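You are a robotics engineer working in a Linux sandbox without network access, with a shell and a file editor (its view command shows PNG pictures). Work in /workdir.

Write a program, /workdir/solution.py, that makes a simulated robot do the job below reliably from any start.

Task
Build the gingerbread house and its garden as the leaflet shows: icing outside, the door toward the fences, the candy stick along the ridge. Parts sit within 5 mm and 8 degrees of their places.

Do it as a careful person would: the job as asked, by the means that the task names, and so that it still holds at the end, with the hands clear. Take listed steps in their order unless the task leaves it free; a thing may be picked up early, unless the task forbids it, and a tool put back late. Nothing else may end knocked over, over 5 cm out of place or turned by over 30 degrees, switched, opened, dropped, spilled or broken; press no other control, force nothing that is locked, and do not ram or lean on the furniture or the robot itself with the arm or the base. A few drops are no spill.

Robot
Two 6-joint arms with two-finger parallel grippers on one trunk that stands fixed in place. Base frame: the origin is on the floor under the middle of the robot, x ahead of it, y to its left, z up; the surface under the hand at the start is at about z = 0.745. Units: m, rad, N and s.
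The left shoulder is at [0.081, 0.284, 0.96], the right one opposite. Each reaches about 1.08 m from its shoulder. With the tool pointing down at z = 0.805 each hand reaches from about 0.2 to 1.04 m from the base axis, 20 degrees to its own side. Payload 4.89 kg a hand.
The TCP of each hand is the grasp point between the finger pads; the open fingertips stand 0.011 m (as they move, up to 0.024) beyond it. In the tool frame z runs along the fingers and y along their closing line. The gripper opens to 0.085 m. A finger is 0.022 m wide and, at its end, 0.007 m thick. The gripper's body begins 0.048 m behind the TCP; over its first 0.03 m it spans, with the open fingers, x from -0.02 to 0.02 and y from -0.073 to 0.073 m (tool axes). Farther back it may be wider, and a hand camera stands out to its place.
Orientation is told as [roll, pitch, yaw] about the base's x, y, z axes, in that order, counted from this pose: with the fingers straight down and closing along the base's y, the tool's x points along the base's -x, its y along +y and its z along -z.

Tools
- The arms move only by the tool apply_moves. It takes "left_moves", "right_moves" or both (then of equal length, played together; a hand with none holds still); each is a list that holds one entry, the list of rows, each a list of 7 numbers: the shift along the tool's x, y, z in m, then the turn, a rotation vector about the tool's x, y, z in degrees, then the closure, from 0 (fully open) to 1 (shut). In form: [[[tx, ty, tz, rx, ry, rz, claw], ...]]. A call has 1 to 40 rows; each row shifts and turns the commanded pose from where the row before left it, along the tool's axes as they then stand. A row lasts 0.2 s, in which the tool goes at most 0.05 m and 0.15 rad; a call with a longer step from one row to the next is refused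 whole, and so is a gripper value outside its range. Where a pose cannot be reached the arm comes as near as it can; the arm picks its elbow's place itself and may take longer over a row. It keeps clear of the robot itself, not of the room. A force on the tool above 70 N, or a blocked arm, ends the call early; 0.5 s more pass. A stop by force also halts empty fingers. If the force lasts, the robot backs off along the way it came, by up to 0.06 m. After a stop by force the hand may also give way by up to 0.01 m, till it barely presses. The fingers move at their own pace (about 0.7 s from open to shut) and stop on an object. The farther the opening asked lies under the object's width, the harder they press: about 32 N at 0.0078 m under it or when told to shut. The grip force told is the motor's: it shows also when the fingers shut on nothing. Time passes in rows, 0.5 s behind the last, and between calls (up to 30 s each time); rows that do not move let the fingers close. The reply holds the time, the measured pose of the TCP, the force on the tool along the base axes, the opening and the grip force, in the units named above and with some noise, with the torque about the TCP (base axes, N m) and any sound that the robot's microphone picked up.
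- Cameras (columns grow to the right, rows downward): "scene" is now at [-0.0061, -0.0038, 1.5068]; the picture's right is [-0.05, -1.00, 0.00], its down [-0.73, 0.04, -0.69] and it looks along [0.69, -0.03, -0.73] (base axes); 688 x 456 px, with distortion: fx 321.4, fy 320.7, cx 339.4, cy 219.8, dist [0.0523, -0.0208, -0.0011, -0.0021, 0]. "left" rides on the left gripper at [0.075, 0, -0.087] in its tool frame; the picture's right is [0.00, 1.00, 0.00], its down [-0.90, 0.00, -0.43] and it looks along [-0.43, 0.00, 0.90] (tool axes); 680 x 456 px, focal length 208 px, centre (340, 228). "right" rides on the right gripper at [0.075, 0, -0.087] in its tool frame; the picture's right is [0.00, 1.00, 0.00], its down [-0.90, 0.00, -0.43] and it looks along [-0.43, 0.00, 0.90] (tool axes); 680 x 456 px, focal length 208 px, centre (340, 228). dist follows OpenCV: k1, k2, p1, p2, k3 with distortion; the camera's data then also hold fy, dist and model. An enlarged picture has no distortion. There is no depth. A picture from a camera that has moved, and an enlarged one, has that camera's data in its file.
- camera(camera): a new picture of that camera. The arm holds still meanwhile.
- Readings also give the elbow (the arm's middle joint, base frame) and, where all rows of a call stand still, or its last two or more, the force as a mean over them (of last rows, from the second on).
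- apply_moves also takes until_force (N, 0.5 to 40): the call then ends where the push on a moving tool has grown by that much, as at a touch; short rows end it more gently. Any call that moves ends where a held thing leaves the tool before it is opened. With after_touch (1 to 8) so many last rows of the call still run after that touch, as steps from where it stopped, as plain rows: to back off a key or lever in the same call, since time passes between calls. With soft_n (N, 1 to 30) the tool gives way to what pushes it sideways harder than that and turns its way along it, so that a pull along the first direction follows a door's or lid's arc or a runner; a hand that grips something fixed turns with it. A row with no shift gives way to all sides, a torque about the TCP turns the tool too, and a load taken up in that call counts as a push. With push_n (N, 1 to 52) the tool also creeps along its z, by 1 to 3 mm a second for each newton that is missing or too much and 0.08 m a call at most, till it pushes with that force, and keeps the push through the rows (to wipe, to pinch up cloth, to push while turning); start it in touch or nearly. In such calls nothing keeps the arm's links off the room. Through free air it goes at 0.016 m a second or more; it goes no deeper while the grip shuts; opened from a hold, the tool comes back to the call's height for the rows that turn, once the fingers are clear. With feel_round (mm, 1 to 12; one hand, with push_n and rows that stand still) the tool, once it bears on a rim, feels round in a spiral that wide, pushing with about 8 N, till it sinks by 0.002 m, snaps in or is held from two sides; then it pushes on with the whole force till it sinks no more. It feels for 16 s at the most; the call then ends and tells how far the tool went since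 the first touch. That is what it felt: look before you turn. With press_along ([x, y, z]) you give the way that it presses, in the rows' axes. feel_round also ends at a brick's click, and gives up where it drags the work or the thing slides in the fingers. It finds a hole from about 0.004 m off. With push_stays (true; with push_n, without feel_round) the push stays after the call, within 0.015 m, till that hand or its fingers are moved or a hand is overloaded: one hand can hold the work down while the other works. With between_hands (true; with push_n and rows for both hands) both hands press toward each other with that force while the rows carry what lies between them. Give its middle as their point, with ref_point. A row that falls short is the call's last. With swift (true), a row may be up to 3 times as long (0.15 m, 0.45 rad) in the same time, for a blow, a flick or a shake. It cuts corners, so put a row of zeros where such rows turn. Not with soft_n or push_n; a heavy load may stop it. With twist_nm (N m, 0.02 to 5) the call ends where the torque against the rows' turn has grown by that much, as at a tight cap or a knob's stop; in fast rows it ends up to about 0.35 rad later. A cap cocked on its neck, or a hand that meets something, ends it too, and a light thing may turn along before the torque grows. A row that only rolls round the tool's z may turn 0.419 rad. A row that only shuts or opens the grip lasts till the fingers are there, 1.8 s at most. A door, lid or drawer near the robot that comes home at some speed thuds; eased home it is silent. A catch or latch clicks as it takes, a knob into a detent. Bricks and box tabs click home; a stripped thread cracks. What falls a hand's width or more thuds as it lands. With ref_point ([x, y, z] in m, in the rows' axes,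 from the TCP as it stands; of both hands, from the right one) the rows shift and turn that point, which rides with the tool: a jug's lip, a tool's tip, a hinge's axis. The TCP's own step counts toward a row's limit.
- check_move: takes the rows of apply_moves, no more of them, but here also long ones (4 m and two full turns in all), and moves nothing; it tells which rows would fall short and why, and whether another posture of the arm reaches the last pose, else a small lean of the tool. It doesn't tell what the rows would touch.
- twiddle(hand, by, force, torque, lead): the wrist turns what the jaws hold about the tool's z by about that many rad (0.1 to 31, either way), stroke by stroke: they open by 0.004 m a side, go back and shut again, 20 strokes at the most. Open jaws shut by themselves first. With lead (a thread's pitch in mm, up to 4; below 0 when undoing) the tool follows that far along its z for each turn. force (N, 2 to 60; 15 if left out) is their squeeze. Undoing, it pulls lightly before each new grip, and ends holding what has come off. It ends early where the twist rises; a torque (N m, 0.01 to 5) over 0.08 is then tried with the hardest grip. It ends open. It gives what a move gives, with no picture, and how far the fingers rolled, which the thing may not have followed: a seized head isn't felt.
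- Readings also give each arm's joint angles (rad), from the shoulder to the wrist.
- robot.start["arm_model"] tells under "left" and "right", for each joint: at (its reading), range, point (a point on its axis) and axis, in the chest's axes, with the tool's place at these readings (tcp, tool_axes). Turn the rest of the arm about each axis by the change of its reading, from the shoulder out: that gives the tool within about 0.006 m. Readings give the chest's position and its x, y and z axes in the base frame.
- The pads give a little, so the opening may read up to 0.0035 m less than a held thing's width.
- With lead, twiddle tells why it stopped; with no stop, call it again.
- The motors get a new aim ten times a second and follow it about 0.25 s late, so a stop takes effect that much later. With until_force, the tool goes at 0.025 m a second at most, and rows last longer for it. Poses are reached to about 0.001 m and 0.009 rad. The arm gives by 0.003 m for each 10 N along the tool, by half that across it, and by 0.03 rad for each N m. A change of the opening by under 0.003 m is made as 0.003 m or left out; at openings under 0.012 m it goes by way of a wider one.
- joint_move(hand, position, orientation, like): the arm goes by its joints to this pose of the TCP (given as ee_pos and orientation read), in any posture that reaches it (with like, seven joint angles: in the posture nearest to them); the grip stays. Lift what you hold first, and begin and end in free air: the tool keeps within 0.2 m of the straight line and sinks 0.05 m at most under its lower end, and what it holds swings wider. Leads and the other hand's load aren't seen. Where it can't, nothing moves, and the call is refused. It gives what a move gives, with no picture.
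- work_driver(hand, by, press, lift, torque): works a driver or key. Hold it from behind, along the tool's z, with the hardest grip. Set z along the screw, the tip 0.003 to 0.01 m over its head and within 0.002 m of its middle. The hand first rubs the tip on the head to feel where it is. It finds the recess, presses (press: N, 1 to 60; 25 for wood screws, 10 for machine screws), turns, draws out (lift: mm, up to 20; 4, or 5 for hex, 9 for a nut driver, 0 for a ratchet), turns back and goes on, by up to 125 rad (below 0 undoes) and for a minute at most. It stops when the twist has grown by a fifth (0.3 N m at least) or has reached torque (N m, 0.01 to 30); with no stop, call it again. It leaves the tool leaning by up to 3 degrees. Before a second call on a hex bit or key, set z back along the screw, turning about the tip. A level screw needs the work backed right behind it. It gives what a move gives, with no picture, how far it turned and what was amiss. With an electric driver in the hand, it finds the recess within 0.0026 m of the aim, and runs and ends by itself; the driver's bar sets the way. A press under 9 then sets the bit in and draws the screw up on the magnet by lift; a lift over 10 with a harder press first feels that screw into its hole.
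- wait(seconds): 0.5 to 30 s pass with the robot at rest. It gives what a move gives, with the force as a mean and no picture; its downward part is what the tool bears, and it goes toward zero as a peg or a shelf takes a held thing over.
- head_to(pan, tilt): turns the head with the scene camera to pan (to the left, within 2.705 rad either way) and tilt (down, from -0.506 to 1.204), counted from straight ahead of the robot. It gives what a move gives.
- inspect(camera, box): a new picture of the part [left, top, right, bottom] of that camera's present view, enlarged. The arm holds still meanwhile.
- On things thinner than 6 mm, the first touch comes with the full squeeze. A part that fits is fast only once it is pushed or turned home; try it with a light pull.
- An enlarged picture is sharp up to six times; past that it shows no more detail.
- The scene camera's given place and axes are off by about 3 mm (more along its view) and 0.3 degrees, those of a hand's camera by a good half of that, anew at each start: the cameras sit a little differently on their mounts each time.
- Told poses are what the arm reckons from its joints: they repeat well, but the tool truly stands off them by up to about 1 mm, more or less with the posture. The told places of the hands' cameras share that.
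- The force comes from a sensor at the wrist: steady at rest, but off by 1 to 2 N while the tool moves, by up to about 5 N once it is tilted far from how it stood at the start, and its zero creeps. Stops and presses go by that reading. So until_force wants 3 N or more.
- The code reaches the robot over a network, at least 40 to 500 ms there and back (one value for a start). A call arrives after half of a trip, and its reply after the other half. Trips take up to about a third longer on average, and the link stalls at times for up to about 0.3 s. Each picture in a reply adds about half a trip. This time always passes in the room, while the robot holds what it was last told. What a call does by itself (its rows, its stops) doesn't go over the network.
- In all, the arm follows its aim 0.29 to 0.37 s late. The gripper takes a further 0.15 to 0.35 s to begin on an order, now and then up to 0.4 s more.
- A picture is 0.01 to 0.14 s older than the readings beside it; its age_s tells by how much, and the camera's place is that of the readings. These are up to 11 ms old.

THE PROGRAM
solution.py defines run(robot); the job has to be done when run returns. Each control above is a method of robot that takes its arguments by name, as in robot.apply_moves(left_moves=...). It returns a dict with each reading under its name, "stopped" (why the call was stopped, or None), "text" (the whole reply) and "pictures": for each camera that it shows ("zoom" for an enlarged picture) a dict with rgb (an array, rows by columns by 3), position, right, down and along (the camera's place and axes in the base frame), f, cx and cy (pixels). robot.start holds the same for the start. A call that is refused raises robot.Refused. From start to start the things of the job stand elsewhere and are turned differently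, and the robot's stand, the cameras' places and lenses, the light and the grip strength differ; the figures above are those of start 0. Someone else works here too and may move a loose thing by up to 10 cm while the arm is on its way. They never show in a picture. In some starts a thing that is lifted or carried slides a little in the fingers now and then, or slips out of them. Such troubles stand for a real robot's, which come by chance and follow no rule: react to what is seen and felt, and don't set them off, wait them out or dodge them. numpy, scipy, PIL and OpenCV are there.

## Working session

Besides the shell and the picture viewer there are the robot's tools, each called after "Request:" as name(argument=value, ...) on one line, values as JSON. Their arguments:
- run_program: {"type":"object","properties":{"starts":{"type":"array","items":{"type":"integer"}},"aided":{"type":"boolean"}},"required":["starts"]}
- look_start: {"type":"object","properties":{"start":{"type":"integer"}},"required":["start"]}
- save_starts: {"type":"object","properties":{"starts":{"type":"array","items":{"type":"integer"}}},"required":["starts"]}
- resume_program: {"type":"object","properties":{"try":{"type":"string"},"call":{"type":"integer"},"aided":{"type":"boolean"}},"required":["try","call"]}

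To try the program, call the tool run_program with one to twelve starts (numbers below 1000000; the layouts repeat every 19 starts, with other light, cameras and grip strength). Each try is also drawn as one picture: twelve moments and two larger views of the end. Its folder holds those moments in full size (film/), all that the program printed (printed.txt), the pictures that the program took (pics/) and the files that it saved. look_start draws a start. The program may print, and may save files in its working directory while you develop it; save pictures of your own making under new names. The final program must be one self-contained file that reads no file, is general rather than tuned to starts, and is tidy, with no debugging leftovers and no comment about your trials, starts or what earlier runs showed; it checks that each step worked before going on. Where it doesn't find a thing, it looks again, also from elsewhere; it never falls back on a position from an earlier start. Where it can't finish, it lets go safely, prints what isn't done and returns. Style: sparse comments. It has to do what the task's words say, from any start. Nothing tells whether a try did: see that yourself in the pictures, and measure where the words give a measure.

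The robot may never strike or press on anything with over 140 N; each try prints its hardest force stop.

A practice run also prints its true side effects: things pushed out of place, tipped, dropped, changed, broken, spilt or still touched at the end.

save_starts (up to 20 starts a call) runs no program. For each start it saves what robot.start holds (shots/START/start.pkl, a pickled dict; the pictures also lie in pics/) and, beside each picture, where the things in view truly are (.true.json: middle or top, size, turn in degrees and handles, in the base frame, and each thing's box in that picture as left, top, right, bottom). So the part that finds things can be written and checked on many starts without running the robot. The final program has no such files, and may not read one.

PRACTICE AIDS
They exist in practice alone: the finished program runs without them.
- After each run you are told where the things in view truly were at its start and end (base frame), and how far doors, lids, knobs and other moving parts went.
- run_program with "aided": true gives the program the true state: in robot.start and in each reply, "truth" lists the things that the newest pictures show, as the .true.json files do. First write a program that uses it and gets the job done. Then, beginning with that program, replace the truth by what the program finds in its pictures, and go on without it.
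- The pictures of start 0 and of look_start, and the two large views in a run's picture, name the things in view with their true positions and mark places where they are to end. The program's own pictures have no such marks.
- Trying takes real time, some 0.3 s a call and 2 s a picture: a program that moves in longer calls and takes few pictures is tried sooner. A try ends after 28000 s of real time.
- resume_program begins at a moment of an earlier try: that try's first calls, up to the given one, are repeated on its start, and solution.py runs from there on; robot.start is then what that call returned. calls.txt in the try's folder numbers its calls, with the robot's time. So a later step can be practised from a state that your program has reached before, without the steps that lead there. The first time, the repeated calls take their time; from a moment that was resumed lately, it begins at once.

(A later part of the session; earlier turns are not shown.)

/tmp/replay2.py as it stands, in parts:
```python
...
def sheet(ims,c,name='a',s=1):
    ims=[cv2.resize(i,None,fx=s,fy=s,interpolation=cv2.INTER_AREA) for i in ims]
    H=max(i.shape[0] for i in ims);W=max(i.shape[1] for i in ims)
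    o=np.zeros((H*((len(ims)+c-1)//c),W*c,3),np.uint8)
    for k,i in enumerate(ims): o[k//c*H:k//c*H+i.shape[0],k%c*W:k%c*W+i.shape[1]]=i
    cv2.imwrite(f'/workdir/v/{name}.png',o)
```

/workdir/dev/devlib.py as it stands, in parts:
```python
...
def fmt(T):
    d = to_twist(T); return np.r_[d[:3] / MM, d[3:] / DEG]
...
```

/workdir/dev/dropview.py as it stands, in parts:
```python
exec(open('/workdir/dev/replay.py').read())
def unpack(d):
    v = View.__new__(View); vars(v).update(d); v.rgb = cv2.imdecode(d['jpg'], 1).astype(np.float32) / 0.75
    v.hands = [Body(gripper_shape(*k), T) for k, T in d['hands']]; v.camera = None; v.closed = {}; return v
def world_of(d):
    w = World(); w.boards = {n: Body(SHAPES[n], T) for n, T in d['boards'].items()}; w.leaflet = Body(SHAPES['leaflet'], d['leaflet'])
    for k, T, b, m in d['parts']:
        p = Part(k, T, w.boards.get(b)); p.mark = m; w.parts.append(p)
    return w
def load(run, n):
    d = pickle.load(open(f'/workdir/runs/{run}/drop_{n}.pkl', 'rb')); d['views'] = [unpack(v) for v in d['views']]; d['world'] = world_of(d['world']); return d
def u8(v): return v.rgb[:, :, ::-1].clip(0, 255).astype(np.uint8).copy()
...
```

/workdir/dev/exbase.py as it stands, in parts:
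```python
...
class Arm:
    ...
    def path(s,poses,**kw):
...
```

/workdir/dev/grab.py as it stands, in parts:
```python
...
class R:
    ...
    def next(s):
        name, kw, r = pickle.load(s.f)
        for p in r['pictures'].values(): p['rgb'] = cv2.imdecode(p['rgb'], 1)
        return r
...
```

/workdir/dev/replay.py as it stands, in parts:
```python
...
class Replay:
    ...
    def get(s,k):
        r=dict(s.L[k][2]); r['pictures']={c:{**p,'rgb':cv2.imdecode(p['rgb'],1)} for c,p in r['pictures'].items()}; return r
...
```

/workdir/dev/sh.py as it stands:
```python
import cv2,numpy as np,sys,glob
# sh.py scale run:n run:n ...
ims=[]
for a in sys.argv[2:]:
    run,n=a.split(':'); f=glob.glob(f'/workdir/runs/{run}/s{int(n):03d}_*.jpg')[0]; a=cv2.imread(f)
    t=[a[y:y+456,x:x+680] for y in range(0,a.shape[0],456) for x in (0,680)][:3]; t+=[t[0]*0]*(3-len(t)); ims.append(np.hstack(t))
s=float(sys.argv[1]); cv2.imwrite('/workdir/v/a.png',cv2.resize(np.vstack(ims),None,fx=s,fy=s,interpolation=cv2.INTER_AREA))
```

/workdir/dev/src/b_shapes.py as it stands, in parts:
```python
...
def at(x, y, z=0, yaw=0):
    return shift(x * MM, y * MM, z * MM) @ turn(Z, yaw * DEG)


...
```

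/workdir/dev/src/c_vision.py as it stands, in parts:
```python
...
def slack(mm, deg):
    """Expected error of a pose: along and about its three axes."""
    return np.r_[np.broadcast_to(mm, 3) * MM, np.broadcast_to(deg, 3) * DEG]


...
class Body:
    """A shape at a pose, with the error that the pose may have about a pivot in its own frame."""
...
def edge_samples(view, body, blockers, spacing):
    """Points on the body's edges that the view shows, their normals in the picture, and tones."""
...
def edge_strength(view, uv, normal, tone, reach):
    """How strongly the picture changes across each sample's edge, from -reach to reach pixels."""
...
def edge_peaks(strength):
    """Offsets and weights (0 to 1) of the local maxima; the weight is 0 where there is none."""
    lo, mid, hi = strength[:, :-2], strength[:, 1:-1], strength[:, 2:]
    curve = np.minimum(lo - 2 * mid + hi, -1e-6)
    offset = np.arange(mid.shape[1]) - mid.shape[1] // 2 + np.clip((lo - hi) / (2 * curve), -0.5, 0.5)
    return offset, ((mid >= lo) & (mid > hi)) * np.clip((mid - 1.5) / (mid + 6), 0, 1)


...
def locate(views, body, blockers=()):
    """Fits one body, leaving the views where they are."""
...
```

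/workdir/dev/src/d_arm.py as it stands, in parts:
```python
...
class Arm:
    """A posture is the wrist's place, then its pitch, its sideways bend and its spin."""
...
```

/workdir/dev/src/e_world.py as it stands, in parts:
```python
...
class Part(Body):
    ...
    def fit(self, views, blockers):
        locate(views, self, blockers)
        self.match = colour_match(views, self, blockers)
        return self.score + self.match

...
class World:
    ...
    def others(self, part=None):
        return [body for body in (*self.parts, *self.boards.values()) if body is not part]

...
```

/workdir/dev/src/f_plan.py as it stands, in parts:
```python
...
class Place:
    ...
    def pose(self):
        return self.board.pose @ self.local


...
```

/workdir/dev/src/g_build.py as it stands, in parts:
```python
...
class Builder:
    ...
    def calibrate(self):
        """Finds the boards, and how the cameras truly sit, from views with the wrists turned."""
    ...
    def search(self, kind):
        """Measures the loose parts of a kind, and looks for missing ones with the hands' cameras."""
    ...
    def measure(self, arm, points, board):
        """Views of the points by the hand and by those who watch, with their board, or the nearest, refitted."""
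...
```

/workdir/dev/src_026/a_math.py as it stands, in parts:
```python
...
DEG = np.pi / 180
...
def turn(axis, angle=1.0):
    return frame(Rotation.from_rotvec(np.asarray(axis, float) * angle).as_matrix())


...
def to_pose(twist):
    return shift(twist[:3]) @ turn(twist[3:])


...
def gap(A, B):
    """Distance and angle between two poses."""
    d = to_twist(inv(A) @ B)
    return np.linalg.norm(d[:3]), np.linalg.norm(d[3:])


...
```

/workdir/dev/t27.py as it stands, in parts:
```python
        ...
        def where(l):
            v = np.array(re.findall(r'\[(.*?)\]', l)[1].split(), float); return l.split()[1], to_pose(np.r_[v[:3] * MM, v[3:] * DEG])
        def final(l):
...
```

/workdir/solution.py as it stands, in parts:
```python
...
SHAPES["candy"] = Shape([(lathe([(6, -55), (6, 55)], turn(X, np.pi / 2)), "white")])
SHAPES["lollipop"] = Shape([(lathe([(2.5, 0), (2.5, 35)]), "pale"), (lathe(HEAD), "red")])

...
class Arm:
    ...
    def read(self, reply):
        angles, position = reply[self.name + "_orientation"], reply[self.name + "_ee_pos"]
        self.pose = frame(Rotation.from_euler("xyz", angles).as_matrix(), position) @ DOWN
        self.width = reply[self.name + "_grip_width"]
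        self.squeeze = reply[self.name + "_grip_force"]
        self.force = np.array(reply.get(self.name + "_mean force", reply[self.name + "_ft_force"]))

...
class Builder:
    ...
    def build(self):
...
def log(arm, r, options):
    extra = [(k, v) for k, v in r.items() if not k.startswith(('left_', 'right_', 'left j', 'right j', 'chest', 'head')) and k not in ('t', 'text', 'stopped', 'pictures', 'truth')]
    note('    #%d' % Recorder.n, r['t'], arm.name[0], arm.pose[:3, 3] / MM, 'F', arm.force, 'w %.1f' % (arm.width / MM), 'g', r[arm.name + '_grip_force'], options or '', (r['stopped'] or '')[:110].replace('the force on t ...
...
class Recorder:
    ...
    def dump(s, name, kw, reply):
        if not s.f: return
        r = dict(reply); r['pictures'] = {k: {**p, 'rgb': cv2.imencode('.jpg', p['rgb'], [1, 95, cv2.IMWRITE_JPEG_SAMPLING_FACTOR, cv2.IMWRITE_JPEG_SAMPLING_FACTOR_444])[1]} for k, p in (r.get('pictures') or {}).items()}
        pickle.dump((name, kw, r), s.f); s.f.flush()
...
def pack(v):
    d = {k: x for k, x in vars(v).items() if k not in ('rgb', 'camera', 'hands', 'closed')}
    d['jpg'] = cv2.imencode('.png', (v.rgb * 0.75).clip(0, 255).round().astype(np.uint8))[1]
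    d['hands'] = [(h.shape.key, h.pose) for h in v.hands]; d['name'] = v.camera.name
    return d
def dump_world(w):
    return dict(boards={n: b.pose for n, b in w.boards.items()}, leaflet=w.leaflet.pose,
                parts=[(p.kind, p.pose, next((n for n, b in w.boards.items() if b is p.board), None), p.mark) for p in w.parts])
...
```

```bash
cd /workdir; sed -n '340,470p' runs/029_start116/log.txt | grep -v '^still\|^slot' | cut -c1-190; ls runs/029_start116/s2[0-5]*; ls runs/029_start116/s3[34]* runs/029_start116/s5*
```

```text
     try [-1.98 0.46 0.69 0.1 1.26 0.12] 0.59 0.65 664
     try [-2. 0.48 0.75 0.1 1.28 0.11] 0.57 0.65 665
     try [-2.01 0.48 0.76 0.1 1.28 0.11] 0.57 0.65 665
sight roof [-1.98 0.46 0.69 0.1 1.26 0.12] 0.59 0.65  
    #195 330.3 r [770.5 -99.8 863. ] F [-2.6 -1.4 1. ] w 14.9 g 15.8 {'until_force': 6}  
  board [-0.08 -0.06 0.02 -0. 0.01 0.03] 0.98 1009 [-1.63 0.05 0. 0.02] [1.17 -1.32 -0.01 0.01]
     try [-0.07 -0.27 0.32 -0.02 -0.12 -0.21] 0.57 0.66 631
     try [-0.09 -0.28 0.35 -0.02 -0.11 -0.21] 0.57 0.66 631
     try [-0.09 -0.28 0.36 -0.02 -0.1 -0.21] 0.58 0.66 631
sight roof [-0.07 -0.27 0.32 -0.02 -0.12 -0.21] 0.57 0.66  
    #199 333.7 r [771.7 -100. 856.4] F [-2.44 -1.01 1.34] w 14.9 g 16.3 {'until_force': 4}  
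    #200 335.8 r [770.6 -99.1 851.5] F [-2.2 -1.9 1.8] w 14.9 g 16.3 {'until_force': 3} stopped in row 7 (right hand): TOUCH 
laid [1.89 0.01 1.38 -0.1 -0.09 -0.37]
    #201 337.2 r [770.6 -99.1 851.6] F [-2.2 -1.76 1.79] w 23.6 g 0.4   
    #202 339.4 r [770.4 -135.9 887. ] F [-2.1 -1.2 1.7] w 23.6 g 0.0   
  board [0.17 -0.14 0.05 -0.01 -0.03 0.02] 0.97 1098 [-1.24 0.48 0.01 0.01] [1.21 -1.58 -0.01 0. ]
     try [-0.45 0.49 0.07 0.28 -0.19 0.21] 0.67 0.87 640
     try [-0.47 0.5 0.07 0.29 -0.22 0.22] 0.67 0.87 640
placed roof [-0.4 0.37 -0.05 0.26 -0.23 0.21] 0.67 0.87
PLAN roof right 4.1 [-3.12 0. 34.99 0. 165. 0. ] 0.028 0.023 to FINAL [-26.87 36.5 74.13 -68.88 0. 166.3 ] lean [15, 30]
    #206 345.6 r [724. -392.7 903.5] F [-0.5 -0.7 0.4] w 27.6 g 0.1   
  board [0.99 -0.86 -0.2 0.01 0.03 -0.02] 0.91 857 [-0.52 0.35 -0.07 0.01] [1.77 -0.81 0.1 0.01]
fetch roof [723.55 -389.57 750.78 -0.28 0.33 83.21] 0.78 0.89 817
    #210 351.5 r [723. -392.5 810. ] F [-1.6 -0.6 0.6] w 27.6 g 0.0 {'until_force': 6}  
  board [-0.28 0. 0.03 -0. 0. 0.01] 0.91 768 [-0.66 0.54 -0.07 0. ] [1.99 -0.56 0.1 0.01]
fetch roof [723.5 -389.26 750.83 -0.38 0.43 83.17] 0.81 0.82 785
    #214 354.9 r [723.2 -392.4 792.9] F [-0.5 -0.89 0.76] w 27.6 g 0.1 {'until_force': 5}  
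    #215 357.3 r [723.1 -392.4 785.4] F [-0.97 -1.24 0.94] w 27.6 g 0.1 {'until_force': 4}  
    #216 358.8 r [723.1 -392.4 785.3] F [-0.94 -1.29 0.97] w 14.3 g 12.1   
hold [-0.48 -0.03 -0.44 0.09 0.02 -0.09]
    #217 360.6 r [723.1 -392.5 801.2] F [-0.4 -0.9 0. ] w 14.3 g 12.2   
    #218 367.4 r [769.6 -1. 895.3] F [1.8 0.2 -0.4] w 14.3 g 12.6   
  board [1.89 -0.29 -0.06 -0.02 0.03 -0.03] 0.8 751 [0.07 0.66 0.01 0.04] [-0.14 -2.51 0.02 -0. ]
     try [-0.16 0.7 -1.53 2.04 -0.48 1.35] 0.4 0.79 896
     try [0.97 0.82 -1.99 2.15 -2.47 1.34] 0.45 0.81 899
     try [1.07 0.76 -2.09 2.16 -2.55 1.34] 0.45 0.83 899
sight roof [0.97 0.82 -1.99 2.15 -2.47 1.34] 0.45 0.81 SLID 
    #222 370.6 r [769.3 -4.7 930.4] F [2.3 0.9 -0.5] w 14.3 g 12.4   
  board [0.19 0.08 -0.06 -0.01 -0.01 0. ] 0.82 741 [0.56 0.56 0. 0.03] [-0.31 -2.59 0.02 0. ]
     try [-0.37 0.46 -1.35 1.38 -0.41 0.64] 0.44 0.8 924
     try [0.07 0.79 -1.84 2.06 -0.74 1.1 ] 0.46 0.83 922
     try [0.09 0.78 -1.87 2.06 -0.76 1.1 ] 0.46 0.83 923
sight roof [-0.81 0.03 5.99 0.35 179.9 -0.1 ] 0.54 0.78 SLID high
TROUBLE there is no free way for the arm
    #226 379.5 r [640.4 -420.2 929.2] F [2.2 -0.4 -0.2] w 14.3 g 12.1   
  board [-0.98 0.47 -0.03 0.01 0.03 0.04] 0.98 805 [0.02 -2.26 -0.02 0.02] [0. 0. -0. -0.]
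  board [0.35 -2.06 0.02 -0.04 0.04 0.04] 0.99 1124
  board [0.36 2.29 0.06 -0.05 -0.03 -0.07] 0.95 398
leaflet [644.94 -140.76 751. 0. -0. -90.2 ] 0.35789473684210527
     try [-0.11 0.12 0.18 -0.39 0.39 -0.58] 0.7 0.73 92
     try [-0.05 0.16 -0.04 0.05 0.07 -0. ] 0.91 0.67 90
     try [-0.46 -0.23 -0.16 0.02 0.01 -0.18] 0.57 0.9 35
     try [0.06 0.25 -0.26 0.05 0.09 0.19] 0.9 0.86 217
     try [-0.18 0.3 0.52 -0.05 0.24 0.54] 0.75 0.88 160
     try [0.09 0.16 -0.17 -0.02 -0.01 0.09] 0.79 0.75 203
     try [0.05 0.05 0.46 -0.02 -0.51 0.65] 0.88 0.95 143
     try [0.22 0.06 -0.13 -0.06 -0.11 -0.01] 0.84 0.74 179
     try [0.41 -0.05 0.13 -0.01 0.02 0.12] 0.9 0.52 50
     try [0.45 0.01 0.12 -0.04 -0.01 0.14] 0.82 0.55 100
     try [0.1 -0.21 0.16 0.08 -0. 0.03] 1.0 0.81 48
     try [-0. -0.28 0.15 -0.08 0.38 0.04] 0.63 0.79 260
     try [-0.06 -0.38 0.03 -0.04 0.14 0.06] 0.64 0.82 252
     try [-0. -0.01 0.06 -0.07 -0.03 0. ] 0.86 0.8 94
SURVEY missing {} placed 5
    #233 387.6 r [640.9 -422.8 848.5] F [1.8 0.6 -0.4] w 14.3 g 12.2 {'until_force': 4}  
    #234 390.0 r [641.4 -423.2 829.2] F [1.9 -0.3 -0.9] w 14.3 g 12.4 {'until_force': 3} stopped in row 9 (right hand): TOUCH 
    #235 391.4 r [641.3 -423.1 829.1] F [1.9 -0.26 -0.16] w 23.6 g 0.0   
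    #236 393.8 r [640.9 -423. 889.7] F [2. 0.5 0.5] w 23.6 g 0.0   
    #237 398.7 r [699.4 -458.6 969.9] F [0.4 -0.4 0.5] w 23.6 g 0.1   
     try [-0. 0. -0. 0. -0. -0.] 0.0 0.0 0
     try [-0. 0. -0. 0. -0. -0.] 0.0 0.0 0
loose roof green [625.07 -517.98 761. ] [624.56 -519.38 755.36] [0.01 -0.04 1. ] 0.62 0.95 154
icing roof -4 6260 0.297 107 41 -2.5
    #239 402.6 r [490.5 -438.1 1099.6] F [-1.8 -0.8 1.7] w 23.6 g 0.1   
    #241 406.7 r [665.4 -475.7 889.8] F [-0.2 -0.9 0.5] w 23.6 g 0.0   
    #243 413.3 r [621.2 -579.4 890.2] F [0. -0.4 0.7] w 23.6 g 0.1   
     try [-0.08 -0.15 0.27 -0.27 1.05 0.04] 0.79 0.85 739
     try [-0.09 -0.21 0.33 -0.42 1.24 0.06] 0.77 0.85 739
  rethink roof 0.6 0.96 -> 0.79 0.85 [-0.09 -0.3 7.52 0.14 178.69 1.46]
study roof [625.29 -515.96 746.62] [0.01 0.16 -0.99] 0.79 0.85 739 [0.09 0.11 0.17 0.22 0.29 0.06]
icing roof 4 20880 0.194 1665 848 -0.6
TROUBLE no part was found that can be moved on
    #245 441.0 r [490.5 -439.7 1100.1] F [-1.6 -0.9 0.3] w 23.6 g 0.0   
  board [-0.01 0.01 0. 0.02 -0. -0.01] 0.98 1290 [-0.09 -2.34 -0.02 0.02] [-1.35 1.96 0.03 -0.01]
  board [-0.01 -0.05 0.07 -0.01 -0. -0. ] 1.0 1128
  board [-0. -0.12 -0.08 0.04 -0. 0.03] 1.0 448
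leaflet [880.51 -0.49 751. 0. -0. -92.91] 0.6206896551724138
     try [-0.16 0.11 0.11 -0.4 0.35 -0.56] 0.67 0.77 95
     try [-0.02 0.14 -0.05 0.05 0.06 -0. ] 0.92 0.71 90
     try [-0.57 -0.23 -0.17 -0.01 -0.02 -0.03] 0.64 0.91 45
     try [0.05 0.27 -0.29 0.05 0.1 0.19] 0.9 0.86 217
     try [0.03 0.51 0.19 0.01 0.04 0.36] 0.72 0.88 226
     try [0.17 0.22 -0.38 0.03 -0.03 -0.27] 0.82 0.72 278
     try [0.3 0.42 0.4 0.15 -0.67 0.53] 0.85 0.94 179
     try [0.33 0.23 -0.33 0.03 -0.17 -0.31] 0.84 0.71 258
     try [-0.23 0.14 0.01 -0.05 -0.01 0.11] 0.96 0.54 50
     try [0.16 -0.4 0.68 0.13 -0.02 0.05] 0.92 0.51 168
     try [-0.31 -0. 0.1 0.1 -0. 0.1 ] 0.93 0.81 44
     try [-0.02 -0.08 -0.05 0.04 0.07 0.02] 0.68 0.84 441
     try [-0.02 -0.09 -0.05 0.04 0.08 0.02] 0.68 0.84 441
     try [0.04 -0.06 -0.02 -0.23 -0.13 0. ] 0.87 0.79 122
     try [0.63 -0.69 0.17 0.3 1.14 -0.58] 0.62 0.97 157
SURVEY missing {} placed 5
runs/029_start116/s205_placed_roof.jpg
runs/029_start116/s209_fetch_roof.jpg
runs/029_start116/s213_fetch_roof.jpg
runs/029_start116/s221_sight_roof.jpg
runs/029_start116/s225_sight_roof.jpg
runs/029_start116/s232_survey.jpg
runs/029_start116/s244_study_roof.jpg
runs/029_start116/s251_survey.jpg
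runs/029_start116/s255_fetch_roof.jpg
runs/029_start116/s259_fetch_roof.jpg
runs/029_start116/s331_sight_tree.jpg
runs/029_start116/s339_placed_tree.jpg
runs/029_start116/s344_fetch_tree.jpg
runs/029_start116/s348_fetch_tree.jpg
runs/029_start116/s505_placed_tree.jpg
runs/029_start116/s512_survey.jpg
runs/029_start116/s518_survey.jpg
```

```bash
cd /workdir; python3 dev/sh.py 0.9 029_start116:221 029_start116:225 029_start116:244
```

```text
(no output)
```

View /workdir/v/a.png

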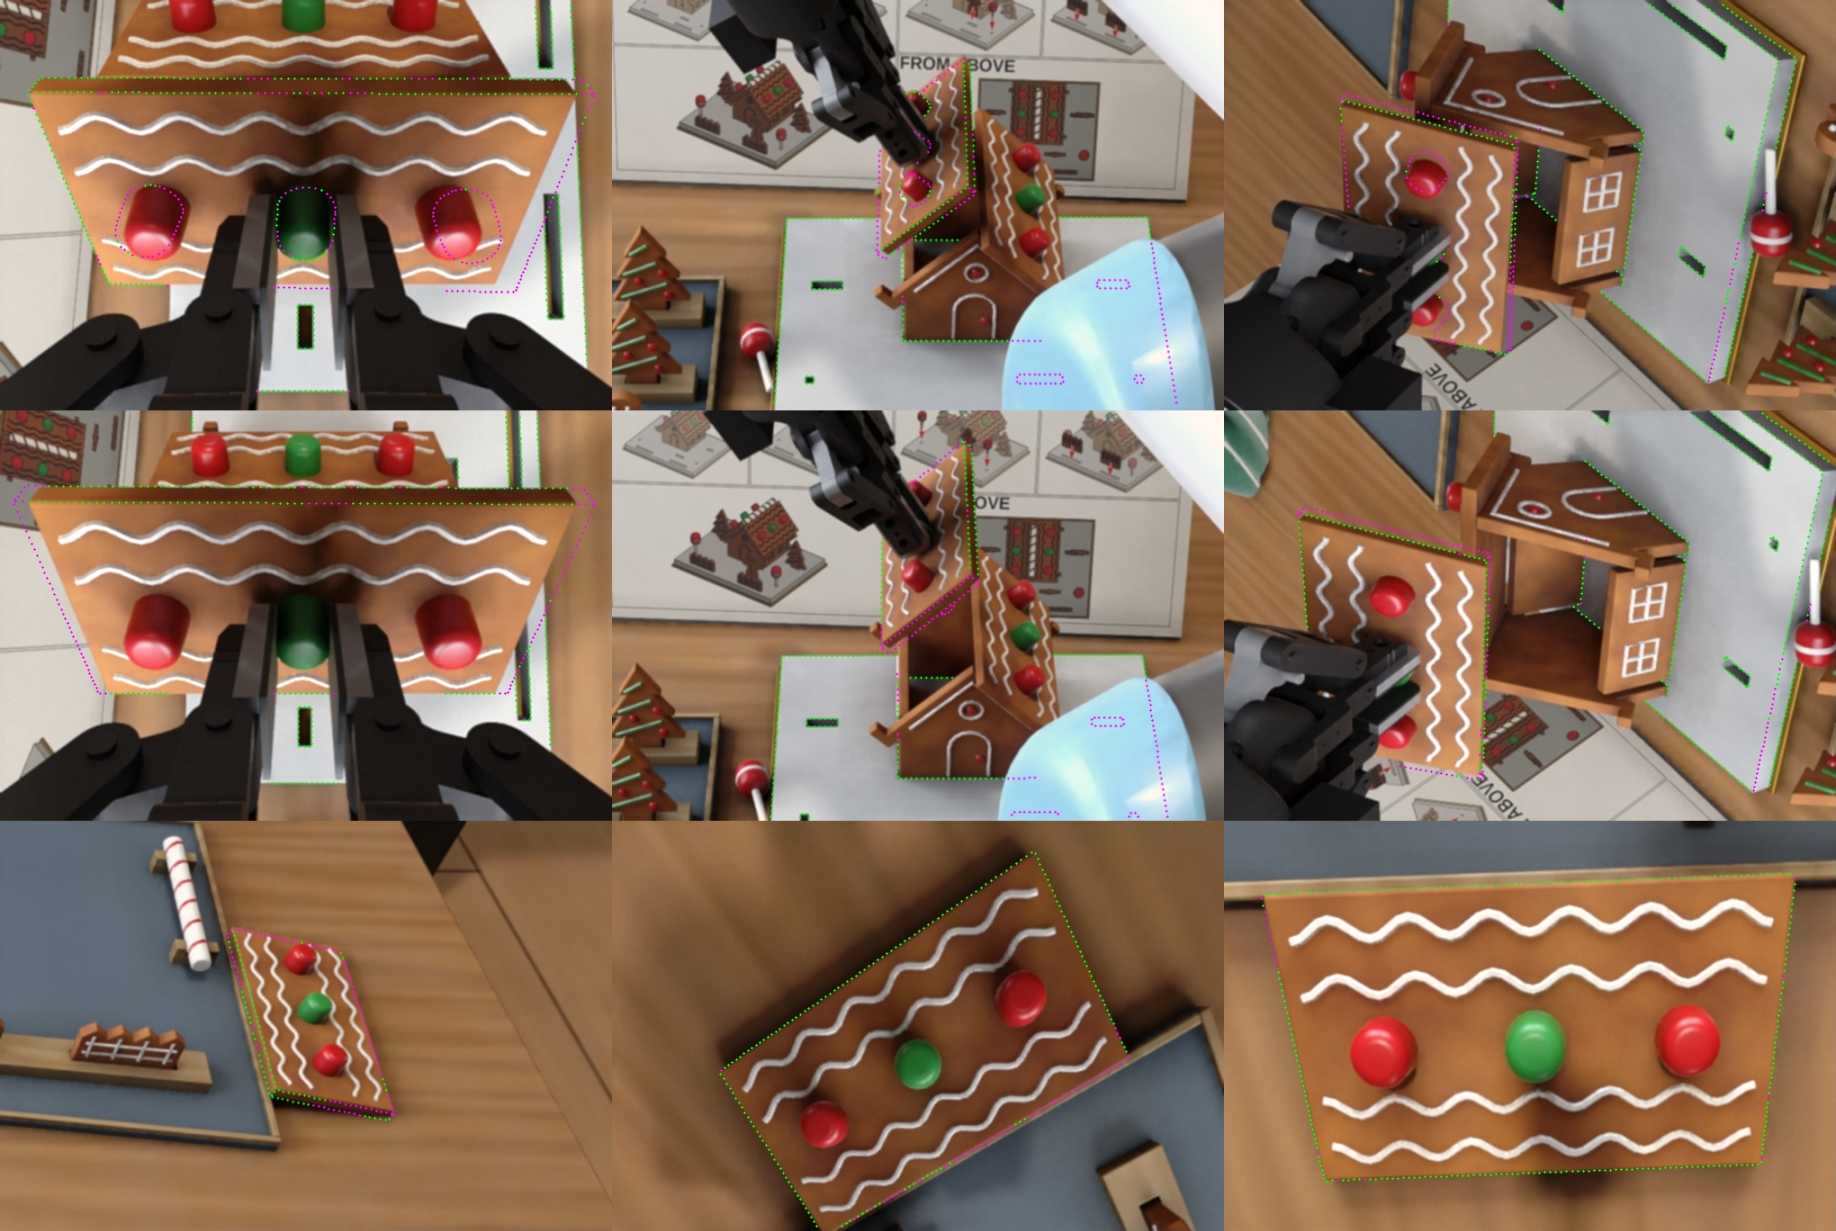

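```bash
cd /workdir; grep -h '^sight roof' runs/029*/log.txt runs/028*/log.txt | cut -c1-100; cat dev/replay.py; cat dev/t37.py
```

```text
sight roof [-1.83 -0.08 0.37 -0.1 -0.12 0.09] 0.58 0.72  
sight roof [-0.02 -0.18 -0.1 -0.06 -0.91 -0.03] 0.55 0.66  
sight roof [-0.21 1.23 -0.96 2.32 -0.28 1.56] 0.39 0.76 SLID 
sight roof [-0.72 -0.21 -0.34 -0.18 0.31 -0.04] 0.44 0.7  high
sight roof [1.18 -0.48 -3.54 -0.99 -0.8 -0.32] 0.45 0.7 SLID 
sight roof [0.76 0.53 -0.36 0.12 -1.64 0.06] 0.6 0.72  
sight roof [-0.1 -0.18 -0.22 -0.05 0.09 0.03] 0.61 0.69  
sight roof [-1.49 0.44 -0.37 0.81 -0.05 0.55] 0.46 0.85 SLID 
sight roof [-1.44 0.46 0.23 1.16 0.11 0.79] 0.47 0.86 SLID high
sight roof [0.07 0.01 0.02 0.08 -0.41 0.25] 0.45 0.84  
sight roof [-1.09 0.35 -0.33 0.08 1.44 -0.19] 0.6 0.66  
sight roof [0.23 0.14 -0.15 -0.07 -1.09 -0.01] 0.55 0.66  
sight roof [-1.51 -0.44 0.36 -1.96 0.15 0.05] 0.44 0.88 SLID 
sight roof [-1.4 -0.4 0.8 -1.82 0.13 -0.17] 0.48 0.85 SLID high
sight roof [-0.38 0.07 -0.38 -0.7 0.04 2.1 ] 0.4 0.87 SLID 
sight roof [-0.74 0.5 -0.45 0.07 0.5 -0.93] 0.58 0.66  
sight roof [-0.11 -0.05 -0.19 0.05 -0.14 -0. ] 0.59 0.72  
sight roof [-1.96 0.54 1.65 -0.05 -0.38 -0.16] 0.48 0.86 SLID 
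sight roof [-1.98 0.53 1.66 -0.03 -0.42 -0.16] 0.48 0.86 SLID high
sight roof [-0.47 0.49 0.24 0.22 0.32 0.62] 0.49 0.84  
sight roof [-1.49 -0.14 0.25 -0.09 0.14 0.1 ] 0.64 0.7  
sight roof [-0.18 0.14 0.28 0.03 -0.07 0.03] 0.62 0.74  
sight roof [-0.57 0.84 -1.17 0.91 0.06 0.46] 0.44 0.77 SLID 
sight roof [-0.69 0.38 -1.05 0.22 0.14 -0.08] 0.47 0.76  high
sight roof [0.82 0.64 0.1 1.2 -0.38 0.72] 0.41 0.78 SLID 
sight roof [-1.98 0.46 0.69 0.1 1.26 0.12] 0.59 0.65  
sight roof [-0.07 -0.27 0.32 -0.02 -0.12 -0.21] 0.57 0.66  
sight roof [0.97 0.82 -1.99 2.15 -2.47 1.34] 0.45 0.81 SLID 
sight roof [-0.81 0.03 5.99 0.35 179.9 -0.1 ] 0.54 0.78 SLID high
sight roof [1.32 -0.47 -0.51 -1.4 0.29 -0.27] 0.41 0.78 SLID 
sight roof [1.54 -0.73 -0.81 -1.63 0.24 -0.74] 0.45 0.8 SLID high
sight roof [-1.14 -0.52 0.03 -0.72 0.22 -0.35] 0.35 0.71  
sight roof [-0.24 -0.26 -0.23 -0.45 -0.64 0.24] 0.51 0.84  
sight roof [0.11 0.27 0.22 -0.23 -0.06 0.11] 0.5 0.86  
sight roof [1.35 -1.47 0.96 0.24 -1.02 0.25] 0.62 0.7 SLID 
sight roof [1.37 -1.24 0.82 0.16 -1.24 0.23] 0.64 0.7  high
sight roof [0.26 -0.02 -0.06 -0. 0.6 -0.04] 0.57 0.7  
sight roof [1.97 -2.39 -0.11 0.25 -1.6 0.04] 0.62 0.72 SLID 
sight roof [1.75 -2.16 -0.19 0.16 -1.82 0.03] 0.65 0.72 SLID high
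sight roof [0.49 -0.32 0.05 0.06 0.24 -0.06] 0.56 0.74  
sight roof [0.44 0.44 -0.33 -0.03 -0.28 -0.1 ] 0.52 0.82  
sight roof [0.1 -0.01 0.22 -0.15 0.06 0.15] 0.54 0.82  
sight roof [0.63 0.48 -0.31 -0.37 -0.71 0.24] 0.53 0.79  
sight roof [0.38 0.1 -0.31 0.01 -0.42 -0.04] 0.56 0.79  
sight roof [-0.31 -0.04 1.1 -0.04 -0.47 0.05] 0.45 0.73  
sight roof [0.17 -0.05 -0.25 0.09 -0.14 -0.03] 0.54 0.71  
sight roof [0.62 0.73 -0.44 0.02 -0.73 0.05] 0.46 0.78  
sight roof [0.26 0.03 -0.49 -0.3 -0.14 0.01] 0.47 0.81  
sight roof [0.93 0.08 0.32 -0.15 -0.25 -0.35] 0.7 0.86  
sight roof [0.26 0.24 0.15 0.06 0.14 0.26] 0.7 0.8  
sight roof [-0.27 0.11 -0.78 -0.9 -0.07 -0.57] 0.41 0.85  
sight roof [0.89 0.28 0.01 -0.24 0.21 -0.26] 0.46 0.79  high
sight roof [-0.16 0.16 -0.45 -0.23 0.28 0.27] 0.51 0.78  
sight roof [-0.35 -0.12 0.24 0.07 0.64 -0.1 ] 0.54 0.8  
sight roof [0.15 -0.1 0.27 -0.07 0.05 0.16] 0.56 0.83  
sight roof [1.24 0.99 0.43 0.54 -1.16 -0.15] 0.49 0.74  
sight roof [-0.1 0.12 -0.54 -0.57 0.87 0.12] 0.47 0.8  
sight roof [0.26 -0.1 0.48 -0.39 -0.91 0.51] 0.55 0.69  
sight roof [0.15 -0.04 0.12 -0.04 -0.07 -0.1 ] 0.53 0.71  
sight roof [1.22 0.16 -0.31 0.11 -1.24 -0.06] 0.55 0.67  
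sight roof [0.39 -0.19 0.17 -0.06 0.1 0.06] 0.58 0.64  
sight roof [0.01 -0.01 -0.08 0.08 -0.88 0.19] 0.46 0.86  
sight roof [0.25 -0.09 -0.29 0.01 -0.06 -0.08] 0.51 0.86  
sight roof [1.98 -0.35 0.21 0.33 -1.29 0. ] 0.47 0.75  
sight roof [0.12 -0.06 0.05 -0.15 0.25 -0.05] 0.42 0.73  
sight roof [-0.05 -0.34 -0.17 -0.07 0.48 -0.03] 0.44 0.75  high
sight roof [0.07 -0.19 0.34 0.32 0.46 -0.08] 0.46 0.69  
sight roof [-1.46 0.48 -0.24 0.02 -0.68 0.42] 0.57 0.68  
sight roof [-0.46 0.07 0.23 0.01 -0.07 0.11] 0.51 0.68  
# usage: exec this; r = Replay('runs/013_start5'); run code with it inside /tmp/rp
import pickle,os,sys,glob,time
os.environ['REPLAY']='1'; os.makedirs('/tmp/rp',exist_ok=True); os.chdir('/tmp/rp'); os.system('rm -f /tmp/rp/*')
for f in sorted(glob.glob('/workdir/dev/src/*.py'))+['/workdir/dev/devlib.py']: exec(compile(open(f).read(),f,'exec'))
np.set_printoptions(precision=2,suppress=True,linewidth=200)
class End(Exception): pass
class Replay:
    class Refused(Exception): pass
    def __init__(s,run):
        s.L=[]; f=open(f'/workdir/runs/{run}/calls.pkl','rb')
        try:
            while 1: s.L.append(pickle.load(f))
        except EOFError: pass
        s.k=0; s.start=s.get(0)
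    def get(s,k):
        r=dict(s.L[k][2]); r['pictures']={c:{**p,'rgb':cv2.imdecode(p['rgb'],1)} for c,p in r['pictures'].items()}; return r
    def __getattr__(s,name):
        def call(**kw):
            if name=='apply_moves':
                if s.k+1>=len(s.L): raise End
                if s.L[s.k+1][0]!=name:
                    return s.get(max(k for k in range(s.k+1) if s.L[k][0] in(name,'start')))
            else:
                while s.k+1<len(s.L) and s.L[s.k+1][0]!=name: s.k+=1
            s.k+=1
            if s.k>=len(s.L): raise End
            return s.get(s.k)
        return call
def sheet(ims,c,name='a',s=1):
    ims=[cv2.resize(i,None,fx=s,fy=s,interpolation=cv2.INTER_AREA) for i in ims]
    H=max(i.shape[0] for i in ims);W=max(i.shape[1] for i in ims)
    o=np.zeros((H*((len(ims)+c-1)//c),W*c,3),np.uint8)
    for k,i in enumerate(ims): o[k//c*H:k//c*H+i.shape[0],k%c*W:k%c*W+i.shape[1]]=i
    cv2.imwrite(f'/workdir/v/{name}.png',o)
exec(open('/workdir/dev/dropview.py').read())
# replay of calibration, then a survey at a later call
run,k=sys.argv[1],int(sys.argv[2])
r=Replay(run); b=Builder(r); b.calibrate(); b.survey()
for k in map(int,sys.argv[2:]):
    while r.L[k-1][0]=='inspect': k-=1
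    for arm in b.arms: arm.read(r.get(k-1))
    r.k=k-1; b.park=lambda arms:0; open('log.txt','w'); t=time.time(); b.survey(); print(time.time()-t); print(''.join(l for l in open('log.txt') if l.startswith(('slot','loose','SURV'))))
    print([(p.kind,(p.middle/MM).round().tolist(),round(np.arccos(p.pose[2,2])/DEG)) for p in b.world.parts if not p.goal])
pickle.dump(dump_world(b.world),open('/tmp/w.pkl','wb'))
```

```bash
cd /workdir; cat dev/dropview.py; cat > dev/collect.py <<'E'
# collect.py RUN : replays a run with its own program, dumps the views of each show()
import pickle,os,sys,glob,time
run_=sys.argv[1]
os.environ['REPLAY']='1'; d='/tmp/rp_'+run_; os.makedirs(d,exist_ok=True); os.chdir(d); os.system('rm -f %s/*'%d)
exec(compile(open(f'/workdir/runs/{run_}/solution.py').read(),'sol','exec'))
src=open('/workdir/dev/replay.py').read(); exec(src[src.index('class End'):src.index('def sheet')])
CAP=1e9; OUT=[]
def show(tag,views,bodies,blockers=()):
    if tag.split('_')[-1] in('roof','lollipop','candy'):
        part=bodies[0]; w=B.world; arm=next((a for a in B.arms if a.load is part),None)
        OUT.append(dict(tag=tag,n=Recorder.n,views=[{**pack(v),'balls':v.balls} for v in views],world=dump_world(w),k=w.parts.index(part) if part in w.parts else None,pose=part.pose,score=part.score,match=part.match,
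             arm=arm and (arm.name,arm.pose,arm.hold,arm.grasp.contact,arm.grasp.tool)))
try:
    B=Builder(Recorder(Replay(run_))); B.build()
except End: pass
os.makedirs('/workdir/dev/sets',exist_ok=True); pickle.dump(OUT,open(f'/workdir/dev/sets/{run_}.pkl','wb'))
a=[l for l in open('log.txt') if l.startswith('sight roof')]; b=[l for l in open(f'/workdir/runs/{run_}/log.txt') if l.startswith('sight roof')]
print(run_,len(OUT),len(a),len(b),Recorder.n)
E
export OMP_NUM_THREADS=1; time (ls runs | grep '^029' | xargs -P2 -n1 timeout 280 python3 dev/collect.py 2>&1 | tail -30)
```

```text
exec(open('/workdir/dev/replay.py').read())
def unpack(d):
    v = View.__new__(View); vars(v).update(d); v.rgb = cv2.imdecode(d['jpg'], 1).astype(np.float32) / 0.75
    v.hands = [Body(gripper_shape(*k), T) for k, T in d['hands']]; v.camera = None; v.closed = {}; return v
def world_of(d):
    w = World(); w.boards = {n: Body(SHAPES[n], T) for n, T in d['boards'].items()}; w.leaflet = Body(SHAPES['leaflet'], d['leaflet'])
    for k, T, b, m in d['parts']:
        p = Part(k, T, w.boards.get(b)); p.mark = m; w.parts.append(p)
    return w
def load(run, n):
    d = pickle.load(open(f'/workdir/runs/{run}/drop_{n}.pkl', 'rb')); d['views'] = [unpack(v) for v in d['views']]; d['world'] = world_of(d['world']); return d
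def u8(v): return v.rgb[:, :, ::-1].clip(0, 255).astype(np.uint8).copy()
class Fake:
    start = {f'{s}_{k}': v for s in ('left', 'right') for k, v in dict(orientation=[0, 0, 0], ee_pos=[0.6, 0, 1], grip_width=0.085, grip_force=0, ft_force=[0, 0, 0]).items()}
def planner_of(w):
    for p in w.parts: p.plain = False
    w.sort_out([]); return Planner(w, [Arm(Fake, 'left'), Arm(Fake, 'right')], np.array([0, 0, 1.5]))
def built(w, n, keep=()):
    """the first n parts in their places"""
    w.parts = list(keep)
    for k, m, T in list(chain(*STEPS))[:n]:
        p = Part(k, w.boards['base'].pose @ T, w.boards['base']); p.mark = m; w.parts.append(p)
def tell(plan):
    if not plan: return None
    return ' '.join(map(str, (plan.part.kind, plan.arm.name, round(plan.cost, 1), fmt(plan.grasp.tool), plan.grasp.width.round(3), plan.grasp.approach.round(3), 'FINAL' if plan.place.final else 'rest', fmt(plan.place.local), [round(np.arccos(min(1, -(T @ plan.grasp.tool)[2, 2])) / DEG) for T in (plan.part.pose, plan.place.pose)])))
Not done: side, side, roof, roof, candy, tree, tree, man, lollipop, lollipop, fence, fence
029_start116 0 0 7 111
Looking again: the arm fell short.
Looking again: the arm fell short.
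Looking again: the arm fell short.
Looking again: the arm fell short.
Looking again: the arm fell short.
Looking again: the arm fell short.
Looking again: the arm fell short.
Looking again: the arm fell short.
Looking again: the arm fell short.
Looking again: the arm fell short.
Looking again: the arm fell short.
Looking again: the arm fell short.
Not done: tree, tree, man, lollipop, lollipop, fence, fence
029_start117 18 5 5 279
Looking again: the arm fell short.
Looking again: the arm fell short.
Looking again: the arm fell short.
Looking again: the arm fell short.
Looking again: the arm fell short.
Looking again: the arm fell short.
Looking again: the arm fell short.
Looking again: the arm fell short.
Looking again: the arm fell short.
Looking again: the arm fell short.
Looking again: the arm fell short.
Looking again: the arm fell short.
Not done: man, lollipop, lollipop, fence, fence
029_start118 20 5 5 349
real	2m54.813s
user	5m16.369s
sys	0m2.681s
```

```bash
cd /workdir; cat > dev/collect.py <<'E'
# collect.py RUN KIND: the views of each fetch/sight/placed of a kind
exec(open('/workdir/dev/dropview.py').read().replace("'/tmp/rp","'/tmp/rp").replace("exec(open('/workdir/dev/replay.py').read())","import sys;exec(open('/workdir/dev/replay.py').read().replace('/tmp/rp','/tmp/rp_'+sys.argv[1]))"))
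import re
run_=sys.argv[1]; D=f'/workdir/runs/{run_}'; CAP=1e9
r=Replay(run_); b=Builder(r); b.calibrate()
log_=open(D+'/log.txt').read().split('\n')
ws=sorted(int(f[-7:-4]) for f in glob.glob(D+'/w*.pkl'))
shots=sorted((int(os.path.basename(f)[1:4]),)+tuple(os.path.basename(f)[5:-4].split('_')) for f in glob.glob(D+'/s*_*_*.jpg'))
lines={t:[l for l in log_ if l.startswith(t+' ')] for t in('fetch','sight','placed','study')}
def vec(l): return np.array(re.search(r'\[(.*?)\]',l)[1].split(),float)
def pose_of(v): return to_pose(v*slack(1,1))
OUT=[];cnt={t:0 for t in lines}
for n,tag,kind in shots:
    l=lines[tag][cnt[tag]]; cnt[tag]+=1
    if tag=='fetch': pose=pose_of(vec(l)); nf=n; hold=None
    if kind not in sys.argv[2:] or tag=='study': continue
    w=b.world=world_of(pickle.load(open(D+'/w%03d.pkl'%max(k for k in ws if k<n),'rb')))
    for a in b.arms: a.read(r.get(n))
    arm=next(a for a in b.arms if a.name==r.L[n-2][1]['camera'])
    part=min((p for p in w.parts if p.kind==kind),key=lambda p:gap(p.pose,pose)[0])
    if tag=='fetch': part.pose=pose
    if tag=='sight':
        if hold is None:
            k=nf+3; a=Arm(Fake,arm.name); a.read(r.get(k)); hold=inv(a.pose)@pose
        part.pose=arm.pose@hold
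    if tag=='placed':
        later=[k for k in ws if k>=n]
        if not later: continue
        w2=world_of(pickle.load(open(D+'/w%03d.pkl'%min(later),'rb')))
        part.pose=min((p for p in w2.parts if p.kind==kind),key=lambda p:np.linalg.norm(p.middle-arm.pose[:3,3])).pose
    r.k=n-3
    views=b.measure(arm,part.corners,None)
    OUT.append(dict(run=run_,tag=tag,kind=kind,n=n,views=[pack(v) for v in views],world=dump_world(w),k=w.parts.index(part),tool=arm.pose,line=l))
pickle.dump(OUT,open(f'/workdir/dev/sets/{run_}.pkl','wb')); print(run_,len(OUT))
E
export OMP_NUM_THREADS=1; rm -f dev/sets/*; time (ls runs | grep '^029\|^028' | xargs -P2 -I{} timeout 280 python3 dev/collect.py {} roof lollipop 2>&1 | tail -30); du -sh dev/sets
```

```text
    for a in b.arms: a.read(r.get(n))
                     ~~~~~~^^^^^^^^^^
  File "/workdir/dev/src/d_arm.py", line 29, in read
    angles, position = reply[self.name + "_orientation"], reply[self.name + "_ee_pos"]
                       ~~~~~^^^^^^^^^^^^^^^^^^^^^^^^^^^^
KeyError: 'left_orientation'
Traceback (most recent call last):
  File "/workdir/dev/collect.py", line 18, in <module>
    for a in b.arms: a.read(r.get(n))
                     ~~~~~~^^^^^^^^^^
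  File "/workdir/dev/src/d_arm.py", line 29, in read
    angles, position = reply[self.name + "_orientation"], reply[self.name + "_ee_pos"]
                       ~~~~~^^^^^^^^^^^^^^^^^^^^^^^^^^^^
KeyError: 'left_orientation'
Traceback (most recent call last):
  File "/workdir/dev/collect.py", line 18, in <module>
    for a in b.arms: a.read(r.get(n))
                     ~~~~~~^^^^^^^^^^
  File "/workdir/dev/src/d_arm.py", line 29, in read
    angles, position = reply[self.name + "_orientation"], reply[self.name + "_ee_pos"]
                       ~~~~~^^^^^^^^^^^^^^^^^^^^^^^^^^^^
KeyError: 'left_orientation'
Traceback (most recent call last):
  File "/workdir/dev/collect.py", line 18, in <module>
    for a in b.arms: a.read(r.get(n))
                     ~~~~~~^^^^^^^^^^
  File "/workdir/dev/src/d_arm.py", line 29, in read
    angles, position = reply[self.name + "_orientation"], reply[self.name + "_ee_pos"]
                       ~~~~~^^^^^^^^^^^^^^^^^^^^^^^^^^^^
KeyError: 'left_orientation'
4.0K	dev/sets
real	0m57.374s
user	1m48.201s
sys	0m3.163s
```

```bash
cd /workdir; sed -i "s/for a in b.arms: a.read(r.get(n))/for a in b.arms: a.read(r.get(n-3))/" dev/collect.py; python3 - <<'E'
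s=open('/workdir/dev/collect.py').read()
s=s.replace("a.read(r.get(n-3))","a.read(r.get(max(k for k in range(n) if r.L[k][0]!='inspect')))")
open('/workdir/dev/collect.py','w').write(s)
E
export OMP_NUM_THREADS=1; time (ls runs | grep '^029\|^028' | xargs -P2 -I{} timeout 280 python3 dev/collect.py {} roof lollipop 2>&1 | tail -30); du -sh dev/sets
```

```text
028_start105 19
028_start106 20
028_start107 23
028_start108 21
028_start109 19
028_start110 29
029_start111 36
029_start112 27
029_start113 23
029_start114 53
029_start115 36
029_start116 20
029_start117 32
029_start118 53
396M	dev/sets
real	2m5.798s
user	3m48.967s
sys	0m3.648s
```

```bash
cd /workdir; cat > dev/t40.py <<'E'
exec(open('/workdir/dev/dropview.py').read())
def cases(kind,tag,runs='*'):
    for f in sorted(glob.glob(f'/workdir/dev/sets/{runs}.pkl')):
        for d in pickle.load(open(f,'rb')):
            if d['kind']==kind and d['tag']==tag:
                d['views']=[unpack(v) for v in d['views']]; d['w']=world_of(d['world']); d['part']=d['w'].parts[d['k']]; yield d
def overlay(view,b,blockers,s=1):
    im=cv2.resize(u8(view),None,fx=s,fy=s,interpolation=cv2.INTER_CUBIC)
    _,uv,n,t=edge_samples(view,b,[b,*blockers],5)
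    if len(uv):
        off,w=edge_peaks(edge_strength(view,uv,n,t,4))
        for p,o in zip(((uv+0.5)*s-0.5).round().astype(int),((w>0.12)&(abs(off)<1.5)).any(1)): cv2.circle(im,(int(p[0]),int(p[1])),1,(0,255,0) if o else (255,0,255),-1)
    return im
E
cat > /tmp/t.py <<'E'
exec(open('/workdir/dev/t40.py').read())
ims=[]
for d in cases('roof','sight','029_start116'):
    p=d['part']; bl=d['w'].others(p); start=p.pose
    print(d['n'],d['line'])
    if d['n']==221:
        for a in (0,-6,6,-12,12):
            for dz in (0,-3):
                q=copy(p); q.pose=start@at(0,0,14+dz)@turn(Y,a*DEG)@at(0,0,-14); q.pivot=at(0,0,14); q.error=slack(1.5,2); q.fit(d['views'],bl)
                print(a,dz,fmt(inv(start)@q.pose),round(q.score,2),round(q.match,2),q.count,[round(locate([v],Body(q.shape,q.pose),bl).score,2) for v in d['views']])
        for v in d['views']:
            q=copy(p); q.pivot=at(0,0,14); q.error=slack(2,3); q.fit([v],bl); print('alone',fmt(inv(start)@q.pose),round(q.score,2),q.count); ims.append(overlay(v,q,bl,1.4))
        ims.append(overlay(d['views'][0],p,bl,1.4))
sheet(ims,2)
E
python3 /tmp/t.py
```

```text
194 sight roof [-1.98 0.46 0.69 0.1 1.26 0.12] 0.59 0.65  
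198 sight roof [-0.07 -0.27 0.32 -0.02 -0.12 -0.21] 0.57 0.66  
221 sight roof [0.97 0.82 -1.99 2.15 -2.47 1.34] 0.45 0.81 SLID 
0 0 [-0.64 -3.81 -1.17 -0.27 -0.3  -0.13] 0.57 0.71 886 [np.float64(0.53), np.float64(0.7), np.float64(0.55)]
0 -3 [-0.6  -3.79 -1.24 -0.23 -0.33 -0.11] 0.57 0.71 887 [np.float64(0.53), np.float64(0.68), np.float64(0.54)]
-6 0 [ 0.28  1.64 -1.04  2.2  -2.29  1.28] 0.44 0.76 893 [np.float64(0.47), np.float64(0.54), np.float64(0.31)]
-6 -3 [ 0.37  1.52 -1.24  2.19 -2.23  1.3 ] 0.44 0.77 894 [np.float64(0.47), np.float64(0.54), np.float64(0.32)]
6 0 [-0.18  1.24 -1.53  1.97 -0.47  1.19] 0.4 0.79 894 [np.float64(0.42), np.float64(0.54), np.float64(0.26)]
6 -3 [-0.13 -3.68 -1.68  0.   -0.45 -0.03] 0.54 0.7 889 [np.float64(0.54), np.float64(0.62), np.float64(0.47)]
-12 0 [ -0.92   0.85   0.28   1.96 -10.41   1.  ] 0.27 0.74 889 [np.float64(0.3), np.float64(0.29), np.float64(0.22)]
-12 -3 [ 0.55 -0.67 -4.95 -0.48 -6.04 -0.36] 0.34 0.71 904 [np.float64(0.38), np.float64(0.3), np.float64(0.31)]
12 0 [-1.36  0.01  0.65 -0.76 12.07 -1.07] 0.25 0.65 828 [np.float64(0.21), np.float64(0.19), np.float64(0.35)]
12 -3 [-2.12 -0.62 -4.68 -1.26  7.15 -0.34] 0.32 0.72 850 [np.float64(0.3), np.float64(0.37), np.float64(0.32)]
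alone [-0.49 -4.07 -1.26  0.2  -0.21  0.14] 0.58 431
alone [-2.39 -2.24  0.3  -0.89 -0.2  -0.54] 0.72 195
alone [-0.85 -2.49  0.88 -0.37  0.53 -0.82] 0.63 212
225 sight roof [-0.81 0.03 5.99 0.35 179.9 -0.1 ] 0.54 0.78 SLID high
267 sight roof [1.32 -0.47 -0.51 -1.4 0.29 -0.27] 0.41 0.78 SLID 
271 sight roof [1.54 -0.73 -0.81 -1.63 0.24 -0.74] 0.45 0.8 SLID high
275 sight roof [-1.14 -0.52 0.03 -0.72 0.22 -0.35] 0.35 0.71  
```

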